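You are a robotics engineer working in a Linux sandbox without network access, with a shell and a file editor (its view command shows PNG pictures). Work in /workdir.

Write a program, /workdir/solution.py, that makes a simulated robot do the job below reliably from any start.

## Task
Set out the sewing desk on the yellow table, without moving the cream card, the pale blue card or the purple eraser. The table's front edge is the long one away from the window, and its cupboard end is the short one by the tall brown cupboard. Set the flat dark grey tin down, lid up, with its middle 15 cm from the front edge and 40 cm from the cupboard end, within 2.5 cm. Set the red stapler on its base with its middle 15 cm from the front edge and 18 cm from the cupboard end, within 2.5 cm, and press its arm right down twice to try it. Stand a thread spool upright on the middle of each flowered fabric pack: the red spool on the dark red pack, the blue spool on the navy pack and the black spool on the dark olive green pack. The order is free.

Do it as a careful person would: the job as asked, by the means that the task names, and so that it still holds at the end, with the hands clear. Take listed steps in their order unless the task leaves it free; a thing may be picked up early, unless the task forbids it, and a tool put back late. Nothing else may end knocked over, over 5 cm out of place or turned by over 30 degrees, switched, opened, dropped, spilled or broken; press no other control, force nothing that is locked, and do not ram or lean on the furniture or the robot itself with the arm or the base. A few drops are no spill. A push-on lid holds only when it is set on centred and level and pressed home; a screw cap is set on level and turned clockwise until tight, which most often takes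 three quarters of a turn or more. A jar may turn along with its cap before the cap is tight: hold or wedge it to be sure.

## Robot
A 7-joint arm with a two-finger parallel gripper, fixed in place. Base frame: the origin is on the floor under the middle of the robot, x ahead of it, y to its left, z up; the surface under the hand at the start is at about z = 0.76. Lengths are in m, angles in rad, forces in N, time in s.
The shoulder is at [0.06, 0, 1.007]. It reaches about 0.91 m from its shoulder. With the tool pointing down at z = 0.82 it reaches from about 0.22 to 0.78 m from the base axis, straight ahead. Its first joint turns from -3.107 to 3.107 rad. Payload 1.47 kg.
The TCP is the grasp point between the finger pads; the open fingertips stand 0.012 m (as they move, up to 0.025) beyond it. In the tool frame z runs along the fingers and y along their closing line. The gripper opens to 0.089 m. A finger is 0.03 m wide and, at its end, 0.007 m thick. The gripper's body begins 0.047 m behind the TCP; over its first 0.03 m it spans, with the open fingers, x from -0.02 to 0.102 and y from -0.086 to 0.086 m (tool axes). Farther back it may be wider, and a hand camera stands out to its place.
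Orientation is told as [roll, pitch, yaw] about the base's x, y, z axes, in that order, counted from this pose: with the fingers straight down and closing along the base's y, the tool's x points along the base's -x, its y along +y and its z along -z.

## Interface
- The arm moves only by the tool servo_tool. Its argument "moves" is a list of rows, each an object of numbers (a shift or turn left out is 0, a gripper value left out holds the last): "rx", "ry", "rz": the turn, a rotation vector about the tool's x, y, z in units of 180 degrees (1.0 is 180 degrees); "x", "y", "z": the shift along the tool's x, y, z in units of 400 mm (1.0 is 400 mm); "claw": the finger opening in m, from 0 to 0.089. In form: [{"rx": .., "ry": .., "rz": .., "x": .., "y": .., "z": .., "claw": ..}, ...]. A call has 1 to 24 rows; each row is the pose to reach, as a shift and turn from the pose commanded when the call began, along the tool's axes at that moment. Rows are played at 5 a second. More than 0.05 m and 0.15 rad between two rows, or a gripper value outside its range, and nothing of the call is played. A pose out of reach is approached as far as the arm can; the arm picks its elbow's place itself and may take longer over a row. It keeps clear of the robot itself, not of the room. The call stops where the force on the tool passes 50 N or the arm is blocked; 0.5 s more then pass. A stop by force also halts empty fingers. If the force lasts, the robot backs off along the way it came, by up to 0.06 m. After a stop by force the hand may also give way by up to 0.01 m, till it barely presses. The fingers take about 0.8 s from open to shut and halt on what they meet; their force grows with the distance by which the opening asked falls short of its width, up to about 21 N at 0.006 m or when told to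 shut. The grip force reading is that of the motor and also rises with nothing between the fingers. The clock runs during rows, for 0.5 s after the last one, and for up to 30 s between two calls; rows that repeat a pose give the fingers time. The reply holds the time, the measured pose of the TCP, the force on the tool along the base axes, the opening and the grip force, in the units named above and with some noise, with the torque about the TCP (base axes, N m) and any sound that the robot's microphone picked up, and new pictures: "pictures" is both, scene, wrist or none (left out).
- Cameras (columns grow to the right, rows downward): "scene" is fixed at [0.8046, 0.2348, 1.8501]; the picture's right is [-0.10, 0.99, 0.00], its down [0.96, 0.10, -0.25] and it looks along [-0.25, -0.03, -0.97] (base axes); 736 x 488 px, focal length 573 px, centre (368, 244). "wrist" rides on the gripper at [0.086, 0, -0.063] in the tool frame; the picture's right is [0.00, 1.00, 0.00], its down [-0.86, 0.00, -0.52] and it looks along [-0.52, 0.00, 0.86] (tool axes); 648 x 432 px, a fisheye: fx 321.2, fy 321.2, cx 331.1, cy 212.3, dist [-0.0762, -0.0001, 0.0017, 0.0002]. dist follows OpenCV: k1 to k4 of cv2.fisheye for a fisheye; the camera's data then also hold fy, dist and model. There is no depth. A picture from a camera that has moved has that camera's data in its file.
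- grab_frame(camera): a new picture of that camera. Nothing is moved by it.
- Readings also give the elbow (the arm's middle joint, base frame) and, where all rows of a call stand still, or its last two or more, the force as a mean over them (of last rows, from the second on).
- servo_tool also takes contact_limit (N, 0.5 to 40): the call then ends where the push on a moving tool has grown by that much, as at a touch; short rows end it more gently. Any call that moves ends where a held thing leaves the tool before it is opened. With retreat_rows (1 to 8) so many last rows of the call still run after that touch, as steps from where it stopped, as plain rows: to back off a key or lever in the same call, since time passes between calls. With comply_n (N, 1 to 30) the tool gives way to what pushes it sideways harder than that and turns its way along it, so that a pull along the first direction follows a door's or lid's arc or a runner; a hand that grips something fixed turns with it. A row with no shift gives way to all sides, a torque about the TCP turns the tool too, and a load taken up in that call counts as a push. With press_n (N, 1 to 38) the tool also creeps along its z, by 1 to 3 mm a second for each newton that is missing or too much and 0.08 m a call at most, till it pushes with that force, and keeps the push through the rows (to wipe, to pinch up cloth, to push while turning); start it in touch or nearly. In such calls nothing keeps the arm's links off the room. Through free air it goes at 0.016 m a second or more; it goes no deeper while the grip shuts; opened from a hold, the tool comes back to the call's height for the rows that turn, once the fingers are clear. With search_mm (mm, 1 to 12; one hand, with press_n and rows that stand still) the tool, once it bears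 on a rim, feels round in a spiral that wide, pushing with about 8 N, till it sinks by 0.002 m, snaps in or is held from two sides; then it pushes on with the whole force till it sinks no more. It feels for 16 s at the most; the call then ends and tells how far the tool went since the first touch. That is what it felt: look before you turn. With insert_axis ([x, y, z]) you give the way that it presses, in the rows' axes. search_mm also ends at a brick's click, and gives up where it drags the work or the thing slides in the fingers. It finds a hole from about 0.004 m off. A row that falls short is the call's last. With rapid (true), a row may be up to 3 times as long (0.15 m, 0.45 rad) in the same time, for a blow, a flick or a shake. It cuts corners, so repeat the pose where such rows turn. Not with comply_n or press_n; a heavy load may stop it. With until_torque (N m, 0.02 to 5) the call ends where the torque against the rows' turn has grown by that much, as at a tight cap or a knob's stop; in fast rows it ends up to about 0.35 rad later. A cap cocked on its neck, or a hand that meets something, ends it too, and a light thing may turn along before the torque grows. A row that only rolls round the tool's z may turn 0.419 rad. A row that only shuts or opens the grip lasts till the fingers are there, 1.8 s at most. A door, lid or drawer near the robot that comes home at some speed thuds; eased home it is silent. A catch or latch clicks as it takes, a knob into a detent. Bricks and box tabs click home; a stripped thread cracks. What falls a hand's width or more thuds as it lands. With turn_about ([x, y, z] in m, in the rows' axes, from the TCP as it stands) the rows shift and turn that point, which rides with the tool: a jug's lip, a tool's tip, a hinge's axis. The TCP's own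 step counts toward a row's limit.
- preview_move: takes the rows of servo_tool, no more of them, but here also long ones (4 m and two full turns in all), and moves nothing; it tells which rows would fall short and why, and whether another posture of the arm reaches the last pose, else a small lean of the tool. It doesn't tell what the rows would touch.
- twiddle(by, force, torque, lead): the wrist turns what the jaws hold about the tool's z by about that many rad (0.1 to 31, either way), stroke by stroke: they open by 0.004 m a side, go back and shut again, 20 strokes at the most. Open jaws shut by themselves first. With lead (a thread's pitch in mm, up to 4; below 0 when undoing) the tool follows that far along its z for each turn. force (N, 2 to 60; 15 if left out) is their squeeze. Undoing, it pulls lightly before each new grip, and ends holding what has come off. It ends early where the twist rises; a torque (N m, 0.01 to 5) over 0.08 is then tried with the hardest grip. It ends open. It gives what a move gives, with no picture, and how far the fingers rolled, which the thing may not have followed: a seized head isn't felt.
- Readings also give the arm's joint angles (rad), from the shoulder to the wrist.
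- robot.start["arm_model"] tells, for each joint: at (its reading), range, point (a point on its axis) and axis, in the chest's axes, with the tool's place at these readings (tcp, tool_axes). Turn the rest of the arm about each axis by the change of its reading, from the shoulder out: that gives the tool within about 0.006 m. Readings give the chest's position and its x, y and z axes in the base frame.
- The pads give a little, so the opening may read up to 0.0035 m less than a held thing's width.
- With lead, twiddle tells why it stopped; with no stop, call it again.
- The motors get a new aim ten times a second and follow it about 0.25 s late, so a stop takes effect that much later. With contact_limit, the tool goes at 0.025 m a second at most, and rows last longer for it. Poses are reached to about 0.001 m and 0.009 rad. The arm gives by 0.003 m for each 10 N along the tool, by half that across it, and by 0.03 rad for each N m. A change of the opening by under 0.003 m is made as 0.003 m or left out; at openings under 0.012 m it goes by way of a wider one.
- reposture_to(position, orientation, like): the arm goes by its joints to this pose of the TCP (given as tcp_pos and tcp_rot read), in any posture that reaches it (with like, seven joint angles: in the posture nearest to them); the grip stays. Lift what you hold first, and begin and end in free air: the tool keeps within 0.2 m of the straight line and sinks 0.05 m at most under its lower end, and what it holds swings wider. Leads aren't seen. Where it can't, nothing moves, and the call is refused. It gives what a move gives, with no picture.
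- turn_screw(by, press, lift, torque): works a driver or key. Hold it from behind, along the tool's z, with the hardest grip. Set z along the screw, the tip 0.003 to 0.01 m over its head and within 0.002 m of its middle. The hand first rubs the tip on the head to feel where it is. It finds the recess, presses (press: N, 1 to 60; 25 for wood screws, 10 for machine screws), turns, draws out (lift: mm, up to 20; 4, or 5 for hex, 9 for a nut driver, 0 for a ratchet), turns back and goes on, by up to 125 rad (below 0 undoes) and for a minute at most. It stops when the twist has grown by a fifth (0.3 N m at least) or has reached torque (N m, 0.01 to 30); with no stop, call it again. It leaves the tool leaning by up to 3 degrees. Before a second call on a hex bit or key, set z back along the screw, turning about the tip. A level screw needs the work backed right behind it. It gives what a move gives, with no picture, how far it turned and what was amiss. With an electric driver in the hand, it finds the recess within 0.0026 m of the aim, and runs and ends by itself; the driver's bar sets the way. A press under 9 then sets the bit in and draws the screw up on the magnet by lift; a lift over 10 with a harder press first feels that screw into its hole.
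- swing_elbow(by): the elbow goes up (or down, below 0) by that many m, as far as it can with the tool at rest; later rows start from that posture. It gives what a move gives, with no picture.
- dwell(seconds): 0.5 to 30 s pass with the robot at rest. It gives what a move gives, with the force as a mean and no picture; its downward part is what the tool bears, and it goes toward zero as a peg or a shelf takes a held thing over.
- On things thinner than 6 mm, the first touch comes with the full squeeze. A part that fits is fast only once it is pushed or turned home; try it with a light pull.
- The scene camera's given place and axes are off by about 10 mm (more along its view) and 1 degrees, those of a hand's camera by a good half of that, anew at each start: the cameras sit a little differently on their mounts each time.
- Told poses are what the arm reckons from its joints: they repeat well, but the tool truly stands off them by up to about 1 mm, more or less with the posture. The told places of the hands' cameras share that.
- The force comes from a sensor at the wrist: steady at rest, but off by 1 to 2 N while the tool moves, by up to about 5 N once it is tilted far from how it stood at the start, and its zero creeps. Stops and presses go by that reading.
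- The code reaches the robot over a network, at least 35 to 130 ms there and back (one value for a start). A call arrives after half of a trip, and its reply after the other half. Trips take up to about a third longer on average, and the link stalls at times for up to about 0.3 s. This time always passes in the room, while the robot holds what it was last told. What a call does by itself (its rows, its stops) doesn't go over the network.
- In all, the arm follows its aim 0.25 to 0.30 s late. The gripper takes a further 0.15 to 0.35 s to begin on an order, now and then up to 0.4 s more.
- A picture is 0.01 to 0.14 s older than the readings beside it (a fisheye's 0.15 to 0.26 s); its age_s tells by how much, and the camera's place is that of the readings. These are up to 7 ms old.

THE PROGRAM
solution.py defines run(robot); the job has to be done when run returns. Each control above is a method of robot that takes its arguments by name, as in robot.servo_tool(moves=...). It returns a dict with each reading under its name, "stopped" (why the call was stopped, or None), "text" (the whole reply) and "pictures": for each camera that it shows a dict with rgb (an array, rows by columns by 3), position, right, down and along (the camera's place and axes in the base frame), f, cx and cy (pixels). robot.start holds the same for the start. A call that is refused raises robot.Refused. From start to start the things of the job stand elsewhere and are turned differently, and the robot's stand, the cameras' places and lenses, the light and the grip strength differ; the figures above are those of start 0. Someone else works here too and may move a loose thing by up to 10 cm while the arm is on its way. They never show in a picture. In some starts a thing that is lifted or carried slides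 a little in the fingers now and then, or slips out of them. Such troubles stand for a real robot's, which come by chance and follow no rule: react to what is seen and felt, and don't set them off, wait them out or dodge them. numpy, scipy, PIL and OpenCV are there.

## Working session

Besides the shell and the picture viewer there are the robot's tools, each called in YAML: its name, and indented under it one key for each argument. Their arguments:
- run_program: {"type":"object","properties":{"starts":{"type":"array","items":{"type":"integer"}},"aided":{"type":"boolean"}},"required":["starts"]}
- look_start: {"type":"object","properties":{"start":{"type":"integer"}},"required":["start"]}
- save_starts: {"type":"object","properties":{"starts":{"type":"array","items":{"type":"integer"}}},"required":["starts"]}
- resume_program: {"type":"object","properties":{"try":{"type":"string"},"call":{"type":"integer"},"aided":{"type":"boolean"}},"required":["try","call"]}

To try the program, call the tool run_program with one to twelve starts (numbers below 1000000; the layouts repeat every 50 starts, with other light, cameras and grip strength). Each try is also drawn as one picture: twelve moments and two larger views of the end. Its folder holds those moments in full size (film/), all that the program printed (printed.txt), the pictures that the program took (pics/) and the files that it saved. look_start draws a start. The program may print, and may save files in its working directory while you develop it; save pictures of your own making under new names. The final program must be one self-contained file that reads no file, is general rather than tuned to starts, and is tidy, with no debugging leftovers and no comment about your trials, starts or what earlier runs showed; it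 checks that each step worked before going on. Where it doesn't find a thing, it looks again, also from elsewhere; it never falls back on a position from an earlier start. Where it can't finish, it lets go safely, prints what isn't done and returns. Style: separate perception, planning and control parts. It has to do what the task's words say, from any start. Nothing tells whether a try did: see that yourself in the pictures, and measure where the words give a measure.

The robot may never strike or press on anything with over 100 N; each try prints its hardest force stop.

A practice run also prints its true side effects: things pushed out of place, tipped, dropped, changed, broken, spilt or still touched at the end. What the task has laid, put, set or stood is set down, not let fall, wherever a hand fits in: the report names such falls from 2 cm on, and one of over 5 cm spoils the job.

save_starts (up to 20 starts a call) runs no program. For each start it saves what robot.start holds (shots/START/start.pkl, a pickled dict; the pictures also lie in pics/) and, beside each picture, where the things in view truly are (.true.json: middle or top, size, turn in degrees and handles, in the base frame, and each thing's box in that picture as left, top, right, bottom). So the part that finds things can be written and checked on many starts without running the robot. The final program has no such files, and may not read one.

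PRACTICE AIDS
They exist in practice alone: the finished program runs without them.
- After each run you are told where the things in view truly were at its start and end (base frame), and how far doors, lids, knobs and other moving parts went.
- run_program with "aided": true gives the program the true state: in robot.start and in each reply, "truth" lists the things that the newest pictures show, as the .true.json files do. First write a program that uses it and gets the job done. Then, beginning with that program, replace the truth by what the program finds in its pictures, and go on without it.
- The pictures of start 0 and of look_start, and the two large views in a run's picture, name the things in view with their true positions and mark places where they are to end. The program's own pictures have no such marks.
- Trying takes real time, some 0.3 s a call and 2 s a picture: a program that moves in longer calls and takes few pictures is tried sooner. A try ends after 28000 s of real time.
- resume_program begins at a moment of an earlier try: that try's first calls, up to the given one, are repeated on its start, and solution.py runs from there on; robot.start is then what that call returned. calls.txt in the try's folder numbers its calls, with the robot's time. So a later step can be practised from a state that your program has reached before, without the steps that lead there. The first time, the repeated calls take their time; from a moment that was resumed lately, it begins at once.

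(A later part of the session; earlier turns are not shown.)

View /workdir/dev/m.png

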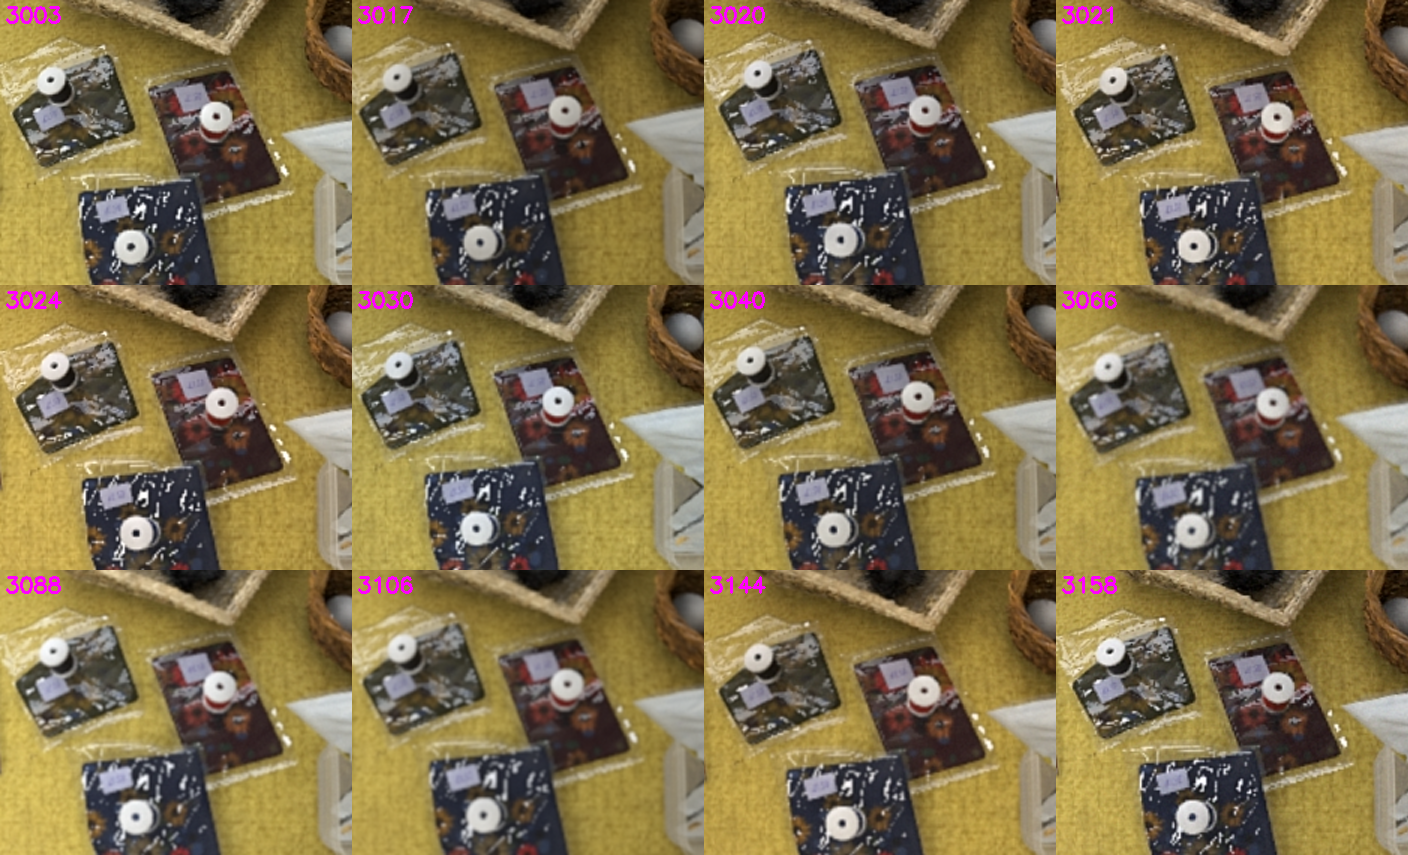

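View /workdir/runs/030_start3066/film.png

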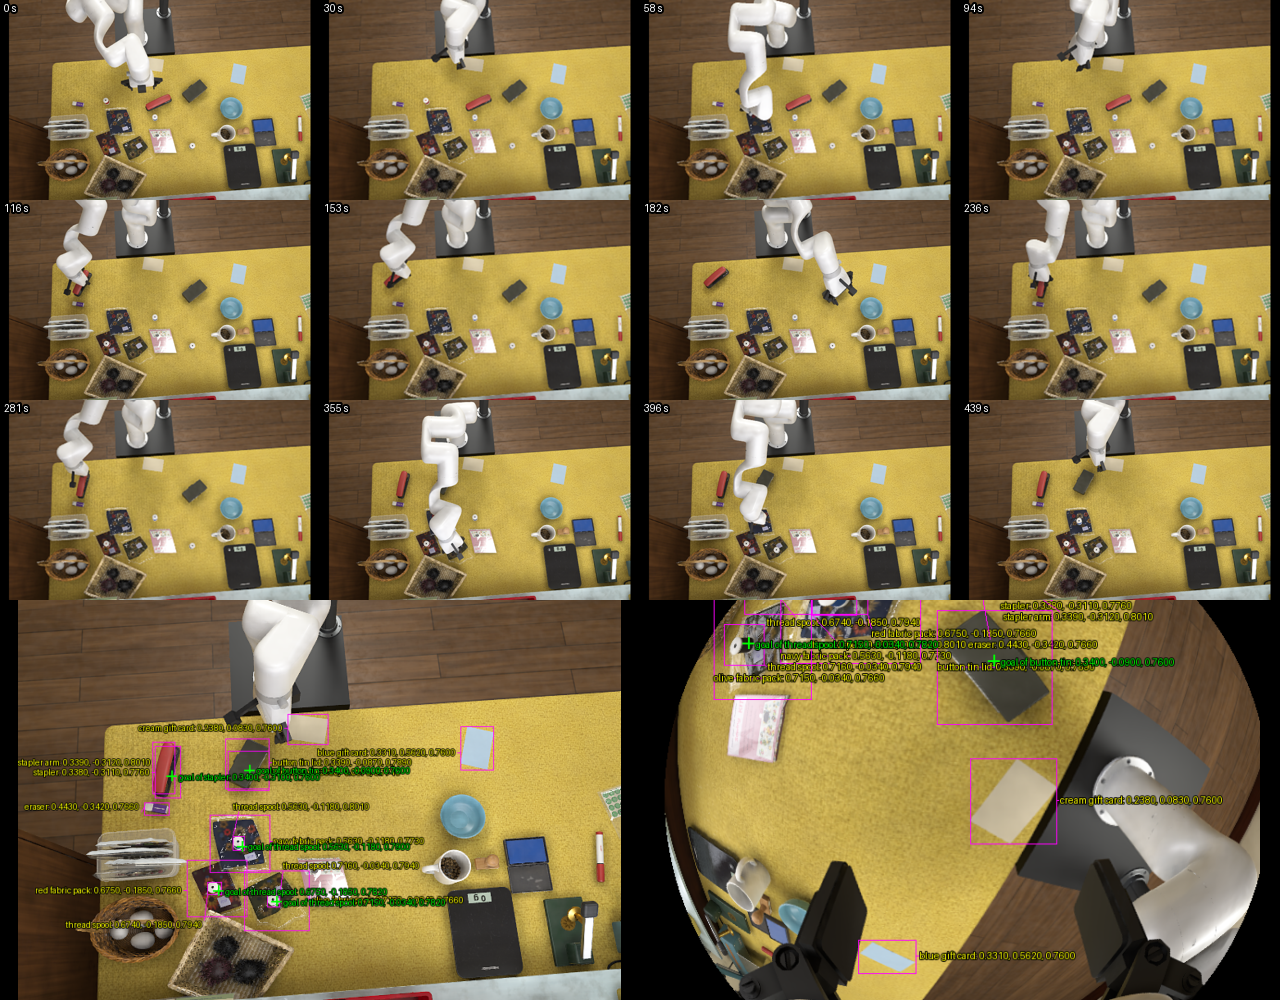

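View /workdir/runs/030_start3003/film.png

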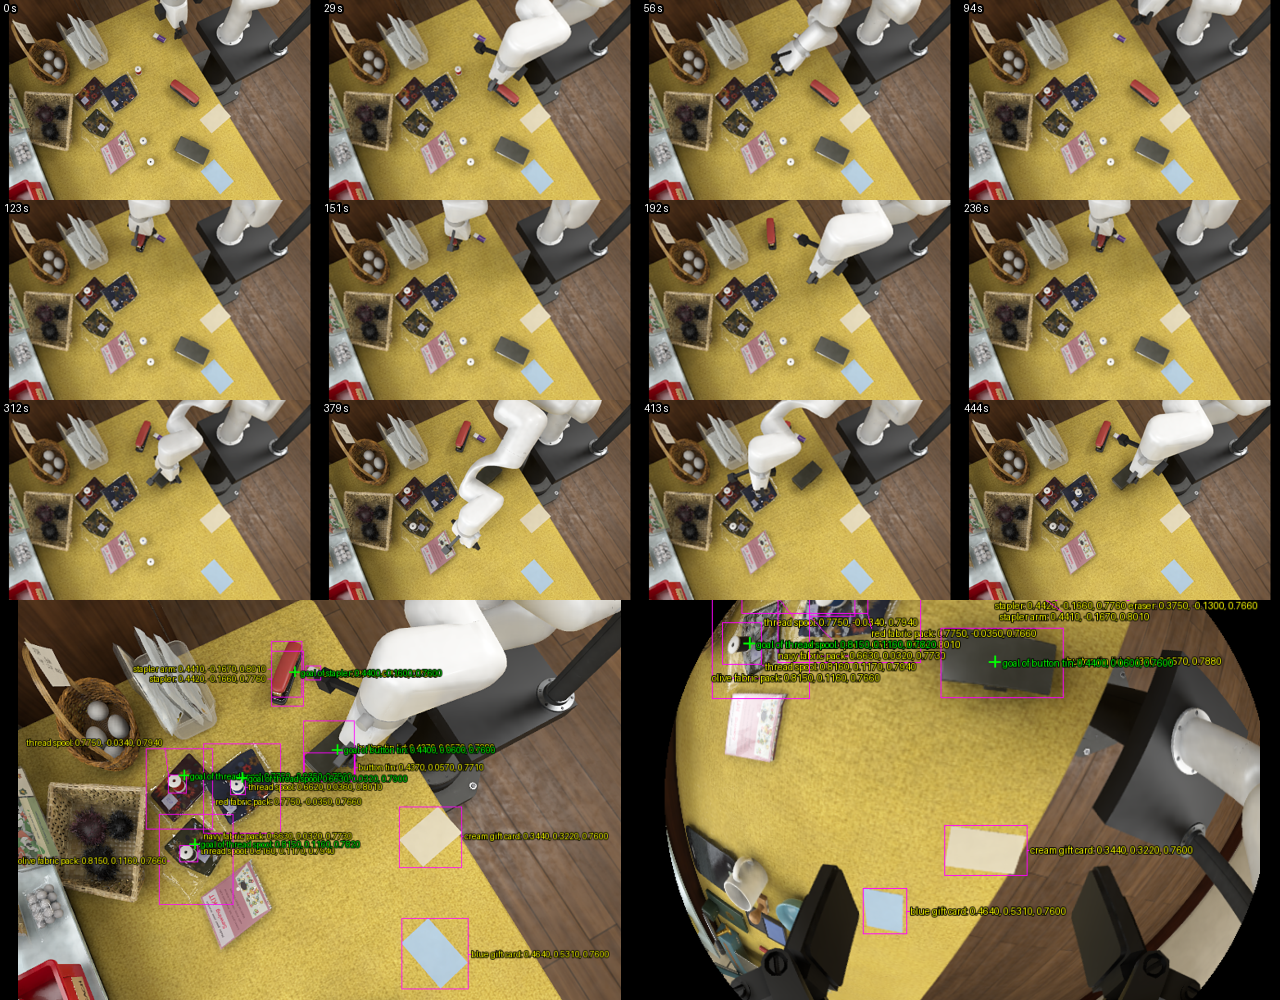

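View /workdir/runs/030_start3106/film.png

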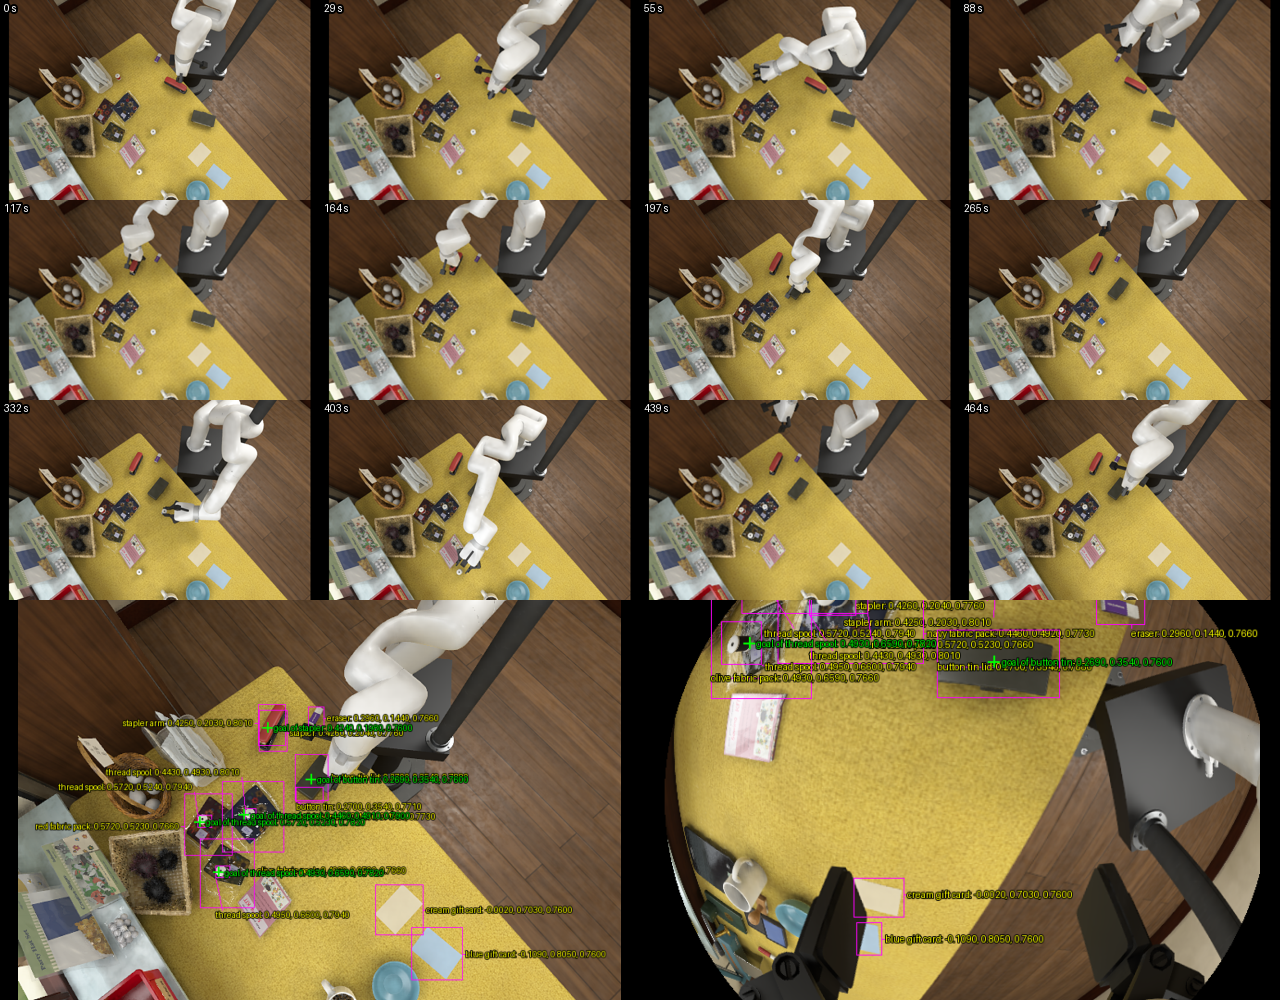

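```bash
cd /workdir; for s in 3066 3003 3106; do echo "== $s"; cut -c1-170 runs/030_start$s/calls.txt | head -5; wc -l runs/030_start$s/calls.txt; done
```

```text
== 3066
1 1.8 s servo_tool
2 5.5 s reposture_to
3 7.5 s servo_tool
4 7.6 s grab_frame
5 7.8 s grab_frame
258 runs/030_start3066/calls.txt
== 3003
1 1.8 s servo_tool
2 5.4 s reposture_to
3 7.3 s servo_tool
4 7.4 s grab_frame
5 7.5 s grab_frame
265 runs/030_start3003/calls.txt
== 3106
1 2.0 s servo_tool
2 5.0 s reposture_to
3 7.0 s servo_tool
4 7.0 s grab_frame
5 7.2 s grab_frame
269 runs/030_start3106/calls.txt
```

```bash
cd /workdir; for s in 3066 3003 3106; do echo "== $s"; ls runs/030_start$s/film; ls runs/030_start$s/pics | grep png | tr '\n' ' '; echo; done; cat dev/sub.py | head -40
```

```text
== 3066
00_0s.png
01_30s.png
02_58s.png
03_94s.png
04_116s.png
05_153s.png
06_182s.png
07_236s.png
08_281s.png
09_355s.png
10_396s.png
11_439s.png
000_scene.png 000_wrist.png 005_wrist.png 006_scene.png 008_wrist.png 011_wrist.png 013_wrist.png 016_wrist.png 017_scene.png 019_wrist.png 023_wrist.png 029_wrist.png 030_scene.png 033_wrist.png 040_wrist.png 041_scene.png 059_wrist.png 064_wrist.png 065_scene.png 068_wrist.png 075_wrist.png 076_scene.png 094_wrist.png 099_wrist.png 100_scene.png 119_wrist.png 120_scene.png 122_wrist.png 124_wrist.png 127_wrist.png 129_wrist.png 130_scene.png 132_wrist.png 136_wrist.png 141_wrist.png 142_scene.png 145_wrist.png 150_wrist.png 151_scene.png 168_wrist.png 173_wrist.png 174_scene.png 196_wrist.png 197_scene.png 200_wrist.png 206_wrist.png 207_scene.png 222_wrist.png 226_wrist.png 227_scene.png 230_wrist.png 234_wrist.png 235_scene.png 248_wrist.png 253_wrist.png 254_scene.png 257_wrist.png 261_wrist.png 262_scene.png 269_wrist.png 274_wrist.png 275_scene.png 277_wrist.png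 279_wrist.png 281_wrist.png 283_wrist.png 284_scene.png 286_wrist.png 289_wrist.png 
== 3003
00_0s.png
01_29s.png
02_56s.png
03_94s.png
04_123s.png
05_151s.png
06_192s.png
07_236s.png
08_312s.png
09_379s.png
10_413s.png
11_444s.png
000_scene.png 000_wrist.png 005_wrist.png 006_scene.png 008_wrist.png 011_wrist.png 013_wrist.png 016_wrist.png 017_scene.png 019_wrist.png 023_wrist.png 029_wrist.png 030_scene.png 033_wrist.png 039_wrist.png 040_scene.png 058_wrist.png 064_wrist.png 065_scene.png 068_wrist.png 075_wrist.png 076_scene.png 093_wrist.png 098_wrist.png 099_scene.png 119_wrist.png 120_scene.png 122_wrist.png 124_wrist.png 127_wrist.png 129_wrist.png 130_scene.png 132_wrist.png 136_wrist.png 141_wrist.png 142_scene.png 145_wrist.png 149_wrist.png 150_scene.png 166_wrist.png 171_wrist.png 172_scene.png 194_wrist.png 195_scene.png 198_wrist.png 204_wrist.png 205_scene.png 220_wrist.png 224_wrist.png 225_scene.png 228_wrist.png 232_wrist.png 233_scene.png 246_wrist.png 251_wrist.png 252_scene.png 255_wrist.png 259_wrist.png 260_scene.png 277_wrist.png 282_wrist.png 283_scene.png 285_wrist.png 287_wrist.png 289_wrist.png 291_wrist.png 292_scene.png 294_wrist.png 297_wrist.png 
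== 3106
00_0s.png
01_29s.png
02_55s.png
03_88s.png
04_117s.png
05_164s.png
06_197s.png
07_265s.png
08_332s.png
09_403s.png
10_439s.png
11_464s.png
000_scene.png 000_wrist.png 005_wrist.png 006_scene.png 008_wrist.png 011_wrist.png 013_wrist.png 016_wrist.png 017_scene.png 019_wrist.png 023_wrist.png 029_wrist.png 030_scene.png 033_wrist.png 040_wrist.png 041_scene.png 057_wrist.png 063_wrist.png 064_scene.png 067_wrist.png 074_wrist.png 075_scene.png 090_wrist.png 095_wrist.png 096_scene.png 120_wrist.png 121_scene.png 124_wrist.png 130_wrist.png 131_scene.png 142_wrist.png 146_wrist.png 147_scene.png 160_wrist.png 161_scene.png 164_wrist.png 176_wrist.png 177_scene.png 179_wrist.png 181_wrist.png 183_wrist.png 185_wrist.png 186_scene.png 188_wrist.png 191_wrist.png 196_wrist.png 201_wrist.png 202_scene.png 210_wrist.png 211_scene.png 231_wrist.png 235_wrist.png 236_scene.png 239_wrist.png 243_wrist.png 244_scene.png 254_wrist.png 259_wrist.png 260_scene.png 263_wrist.png 267_wrist.png 268_scene.png 280_wrist.png 286_wrist.png 287_scene.png 289_wrist.png 291_wrist.png 293_wrist.png 295_wrist.png 296_scene.png 298_wrist.png 301_wrist.png 
def sub(p,*pairs):
    p='/workdir/parts/'+p; s=open(p).read()
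    for a,b in pairs:
        assert s.count(a)==1,(a,s.count(a)); s=s.replace(a,b)
    open(p,'w').write(s)
```

```bash
cd /workdir; python3 - <<'E'
import glob,re
for d in sorted(glob.glob('runs/030_start*')):
    rows=[l.split() for l in open(d+'/calls.txt')]
    t=[float(r[1]) for r in rows]
    out=[(r[0],t[i],round(t[i]-t[i-1],1)) for i,r in enumerate(rows) if i and r[3]=='servo_tool' and 4.3<=t[i]-t[i-1]<=4.9]
    print(d,out)
E
grep -n "def press" -A60 solution.py | head -170
```

```text
runs/030_start3003 [('30', 62.9, 4.6), ('152', 262.1, 4.5), ('160', 277.1, 4.6), ('201', 352.1, 4.6)]
runs/030_start3017 [('86', 153.4, 4.6), ('94', 168.5, 4.6)]
runs/030_start3020 [('88', 155.8, 4.6), ('96', 171.0, 4.7), ('132', 237.4, 4.6), ('137', 249.4, 4.3), ('183', 319.5, 4.3)]
runs/030_start3021 [('78', 142.3, 4.6), ('86', 157.1, 4.6), ('126', 225.4, 4.6), ('139', 250.9, 4.4), ('155', 273.0, 4.6)]
runs/030_start3024 [('30', 63.5, 4.6), ('87', 149.9, 4.6), ('95', 164.8, 4.6), ('100', 181.4, 4.5)]
runs/030_start3030 [('87', 165.7, 4.7), ('95', 181.4, 4.7), ('108', 212.7, 4.9), ('128', 243.4, 4.3)]
runs/030_start3040 [('30', 64.9, 4.6), ('89', 159.9, 4.6), ('97', 175.0, 4.6), ('138', 248.9, 4.8)]
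runs/030_start3066 [('154', 263.7, 4.7), ('162', 278.9, 4.6)]
runs/030_start3088 [('92', 164.5, 4.7), ('100', 179.8, 4.6), ('134', 242.4, 4.6), ('142', 256.1, 4.7)]
runs/030_start3106 [('84', 146.9, 4.6), ('92', 161.9, 4.6), ('129', 229.3, 4.6), ('202', 360.3, 4.3), ('227', 402.6, 4.6), ('235', 416.2, 4.4)]
runs/030_start3144 [('87', 158.4, 4.6), ('95', 173.7, 4.6), ('108', 206.1, 4.8), ('136', 249.2, 4.8)]
runs/030_start3158 [('30', 62.6, 4.3), ('85', 147.2, 4.5), ('93', 161.9, 4.6), ('127', 221.4, 4.5), ('132', 233.8, 4.4), ('140', 247.3, 4.6)]
1431:    def press(self, pose, force):
1432-        """Feels for a thing at the pose, presses it and comes up again; returns how far under the pose it stopped."""
1433-        self.go([pose.raised(0.006)], pace=0.4)
1434-        free = self.push
1435-        if not self.lower_till(free + 0.8, pose.point[2] - 0.009, step=0.002):
1436-            raise Surprise("the fingers met nothing to press")
1437-        stopped = self.play([self.aim] * 20, press_n=force)
1438-        depth, met = pose.point[2] - self.pose.point[2], self.push - free
1439-        self.aim = self.pose
1440-        self.go([pose.raised(0.012)], pace=0.3)
1441-        if met < 0.5 * force:
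1442-            raise Surprise(f"the press met no stop: {stopped}")
1443-        return depth
1444-
1445-    def withdraw(self):
1446-        """Sets down whatever is held, lets go and rises."""
1447-        if self.holding:
1448-            with suppress(Surprise):
1449-                self.rest()
1450-                self.feel(self.aim.at_height(TABLE_Z + 0.02), 2.0, step=0.002)
1451-        self.grip(self.claw or min(self.width + 0.025, OPEN))
1452-        self.rest()
1453-        self.follow([over(self.aim)], pace=0.4)
1454-
1455-    def view(self, camera, mount_error):
1456-        view = View(self.robot.grab_frame(camera=camera)["pictures"][camera], mount_error)
1457-        view.hide_robot(self.pose, self.width, np.array(self.reading["elbow"]))
1458-        return view
1459-
1460-
1461-# ======================================================================================
1462-# The job
1463-# ======================================================================================
1464-
1465-PRESSES = 2
1466-PRESS_SPOT = (0.041, 0.0, 0.057)    # on the stapler's arm, near its head
1467-PRESS_STROKE, PRESS_FORCE = 0.0125, 18.0
1468-LID_SPOT, LID_FORCE = (0.0, 0.0, 0.034), 7.0
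1469-TABLE_TOLERANCE, PACK_TOLERANCE = 0.0235, 0.014
1470-ATTEMPTS, ROUNDS = 5, 12    # at each step, and of looking the table over
1471-ROOMY = 7.0             # a plan that costs more than this waits till the others are done
1472-HOPELESS = 100.0        # and one that costs more than this is not tried
1473-
1474-
1475-class Job:
1476-    """Looks the table over, does the steps that are open, and looks again till none is left."""
1477-
1478-    def __init__(self, robot):
1479-        self.robot, self.arm = robot, Arm(robot)
1480-        self.mount_errors = {"wrist": np.zeros(6), "scene": np.zeros(6)}
1481-        self.scene = None
1482-        self.placed, self.presses, self.lid_in_doubt = set(), 0, False
1483-        self.attempts, self.doubts = Counter(), Counter()
1484-        self.mishaps = []
1485-
1486-    # ---- looking ----
1487-
1488-    def view(self, camera="wrist"):
1489-        return self.arm.view(camera, self.mount_errors[camera])
1490-
1491-    def views_from(self, table, lookouts):
```

```bash
cd /workdir; python3 - <<'E'
from PIL import Image, ImageDraw
def sheet(items,out,cols):
    ims=[]
    for p,l in items:
        im=Image.open(p).convert('RGB').resize((552,366)); ImageDraw.Draw(im).text((4,4),l,fill=(255,0,255)); ims.append(im)
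    rows=(len(ims)+cols-1)//cols
    S=Image.new('RGB',(552*cols,366*rows))
    for i,im in enumerate(ims): S.paste(im,((i%cols)*552,(i//cols)*366))
    S.save(out)
a='runs/030_start3066/pics/'; b='runs/030_start3003/pics/'; c='runs/030_start3106/pics/'
sheet([(a+'099_wrist.png','3066 099w'),(a+'100_scene.png','3066 100s'),(a+'120_scene.png','3066 120s'),
       (b+'098_wrist.png','3003 098w'),(b+'099_scene.png','3003 099s'),(b+'120_scene.png','3003 120s')],'dev/chk_press.png',3)
sheet([(c+'164_wrist.png','3106 164w'),(c+'161_scene.png','3106 161s'),(c+'177_scene.png','3106 177s'),
       (c+'176_wrist.png','3106 176w'),(c+'196_wrist.png','3106 196w'),(c+'236_scene.png','3106 236s')],'dev/chk_slip.png',3)
E
sed -n 70,108p runs/030_start3066/calls.txt | tr '\n' ';'; echo; sed -n 135,160p runs/030_start3106/calls.txt | tr '\n' ';'
```

```text
70 126.4 s servo_tool;71 127.7 s servo_tool;72 128.9 s servo_tool;73 130.2 s servo_tool;74 131.6 s servo_tool;75 133.7 s servo_tool;76 136.3 s servo_tool;77 136.4 s grab_frame;78 140.0 s servo_tool;79 141.5 s reposture_to;80 144.1 s servo_tool;81 144.2 s grab_frame;82 144.4 s grab_frame;83 146.6 s servo_tool;84 147.8 s servo_tool;85 149.1 s servo_tool;86 150.3 s servo_tool;87 151.6 s servo_tool;88 152.8 s servo_tool;89 154.1 s servo_tool;90 155.4 s servo_tool;91 156.6 s servo_tool;92 158.7 s servo_tool;93 160.1 s servo_tool;94 162.2 s servo_tool;95 164.5 s servo_tool;96 165.8 s reposture_to;97 167.4 s servo_tool;98 169.3 s servo_tool;99 169.4 s grab_frame;100 169.6 s grab_frame;101 172.7 s servo_tool;102 172.8 s grab_frame;103 175.8 s servo_tool;104 175.9 s grab_frame;105 178.8 s servo_tool;106 178.9 s grab_frame;107 181.9 s servo_tool;108 182.0 s grab_frame;
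135 241.0 s grab_frame;136 241.2 s grab_frame;137 242.9 s servo_tool;138 245.3 s servo_tool;139 245.3 s grab_frame;140 247.4 s servo_tool;141 249.7 s servo_tool;142 251.7 s servo_tool;143 253.7 s servo_tool;144 255.1 s servo_tool;145 257.1 s servo_tool;146 260.2 s servo_tool;147 261.8 s reposture_to;148 263.2 s servo_tool;149 265.0 s servo_tool;150 265.0 s grab_frame;151 265.2 s grab_frame;152 268.3 s servo_tool;153 268.3 s grab_frame;154 271.2 s servo_tool;155 271.3 s grab_frame;156 274.1 s servo_tool;157 274.2 s grab_frame;158 277.1 s servo_tool;159 277.1 s grab_frame;160 277.3 s grab_frame;
```

View /workdir/dev/chk_press.png

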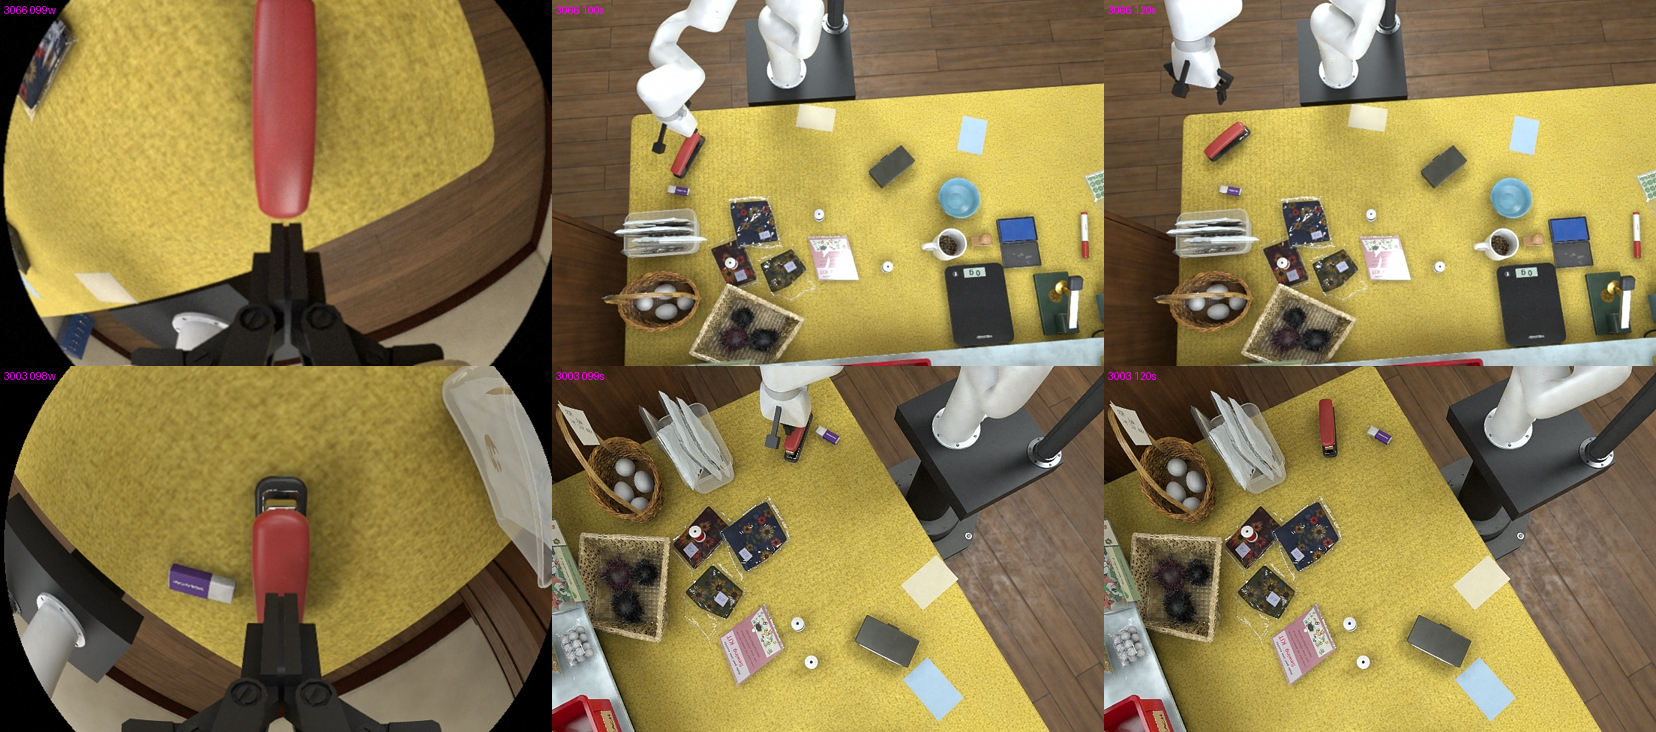

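View /workdir/dev/chk_slip.png

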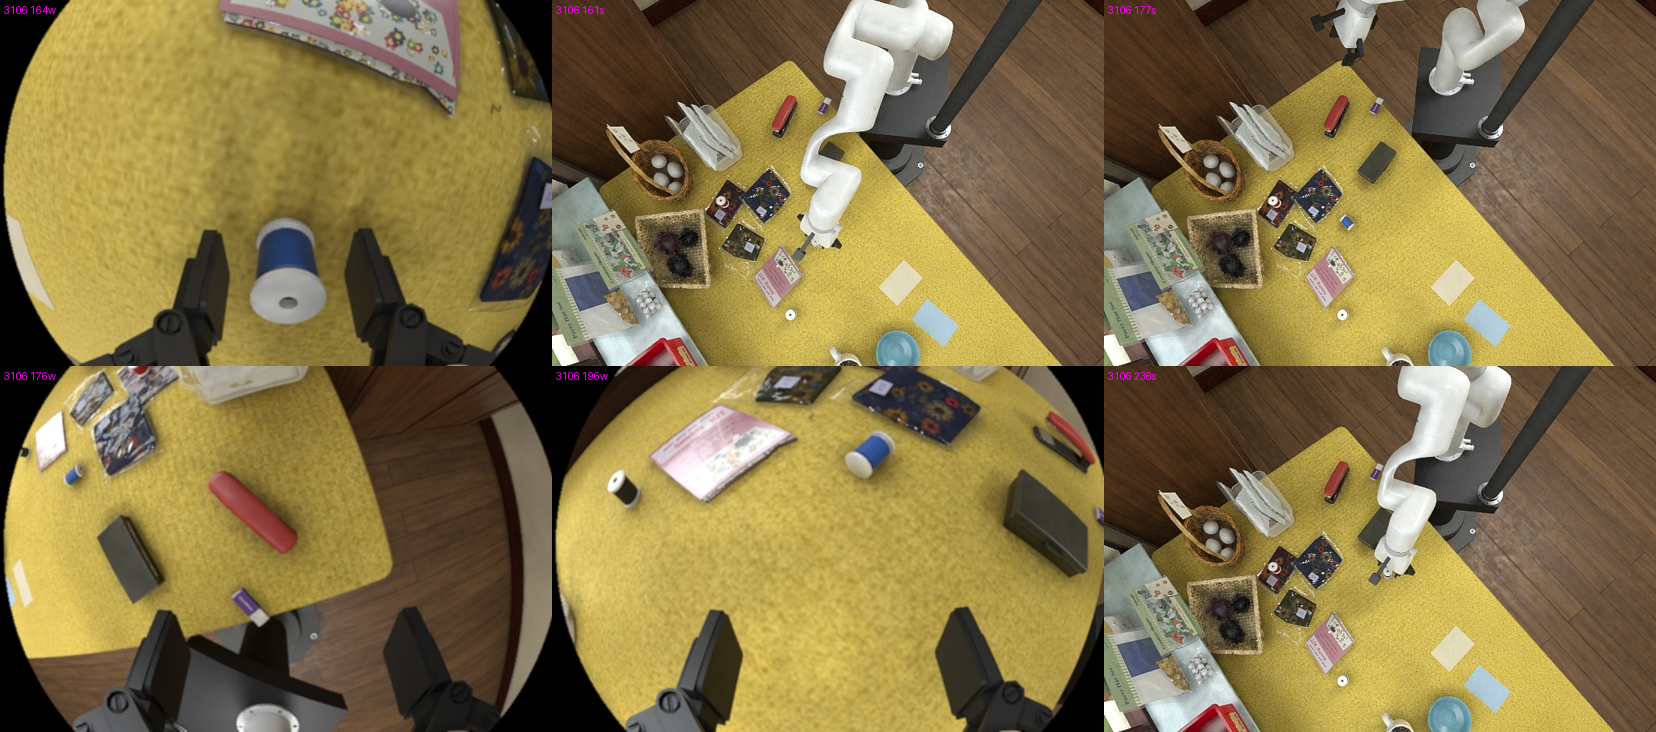

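```bash
cd /workdir; for d in runs/030_start*; do cmp -s $d/solution.py solution.py || echo "differs: $d"; done; python3 -m py_compile solution.py && echo compiles; grep -nE "^(import|from) " solution.py; echo "--- file access / aids / trial talk:"; grep -nEi "open\(|imread|imwrite|np\.(load|save)|pickle|truth|trace|debug|trial|start [0-9]|earlier run" solution.py; echo "--- prints:"; grep -n "print(" solution.py
```

```text
compiles
6:import itertools
7:from collections import Counter
8:from contextlib import suppress
9:from dataclasses import dataclass, replace
10:from functools import cached_property, partial
12:import cv2
13:import numpy as np
14:from scipy import ndimage
15:from scipy.optimize import least_squares
16:from scipy.spatial.transform import Rotation
--- file access / aids / trial talk:
725:            trial = thing.shifted(sign * step * move)
726:            if heights and not heights[0] <= trial.place[2] <= heights[1]:
728:            score = likeness(trial, views)
730:                thing, best = trial, score
--- prints:
1052:def footprint(shape, spacing=0.014):
1060:    points = (thing.to_base(footprint(thing.shape)) - 0.008 * UP - pick.point) @ pick.axes
1149:        points = shifts[:, None] + Thing(shape, middle, yaw).to_base(footprint(shape, 0.009))
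1707:                print(f"Looking again: {surprise}")
1717:    print("Not done: " + ", ".join(undone) if undone else "The sewing desk is set out.")
```

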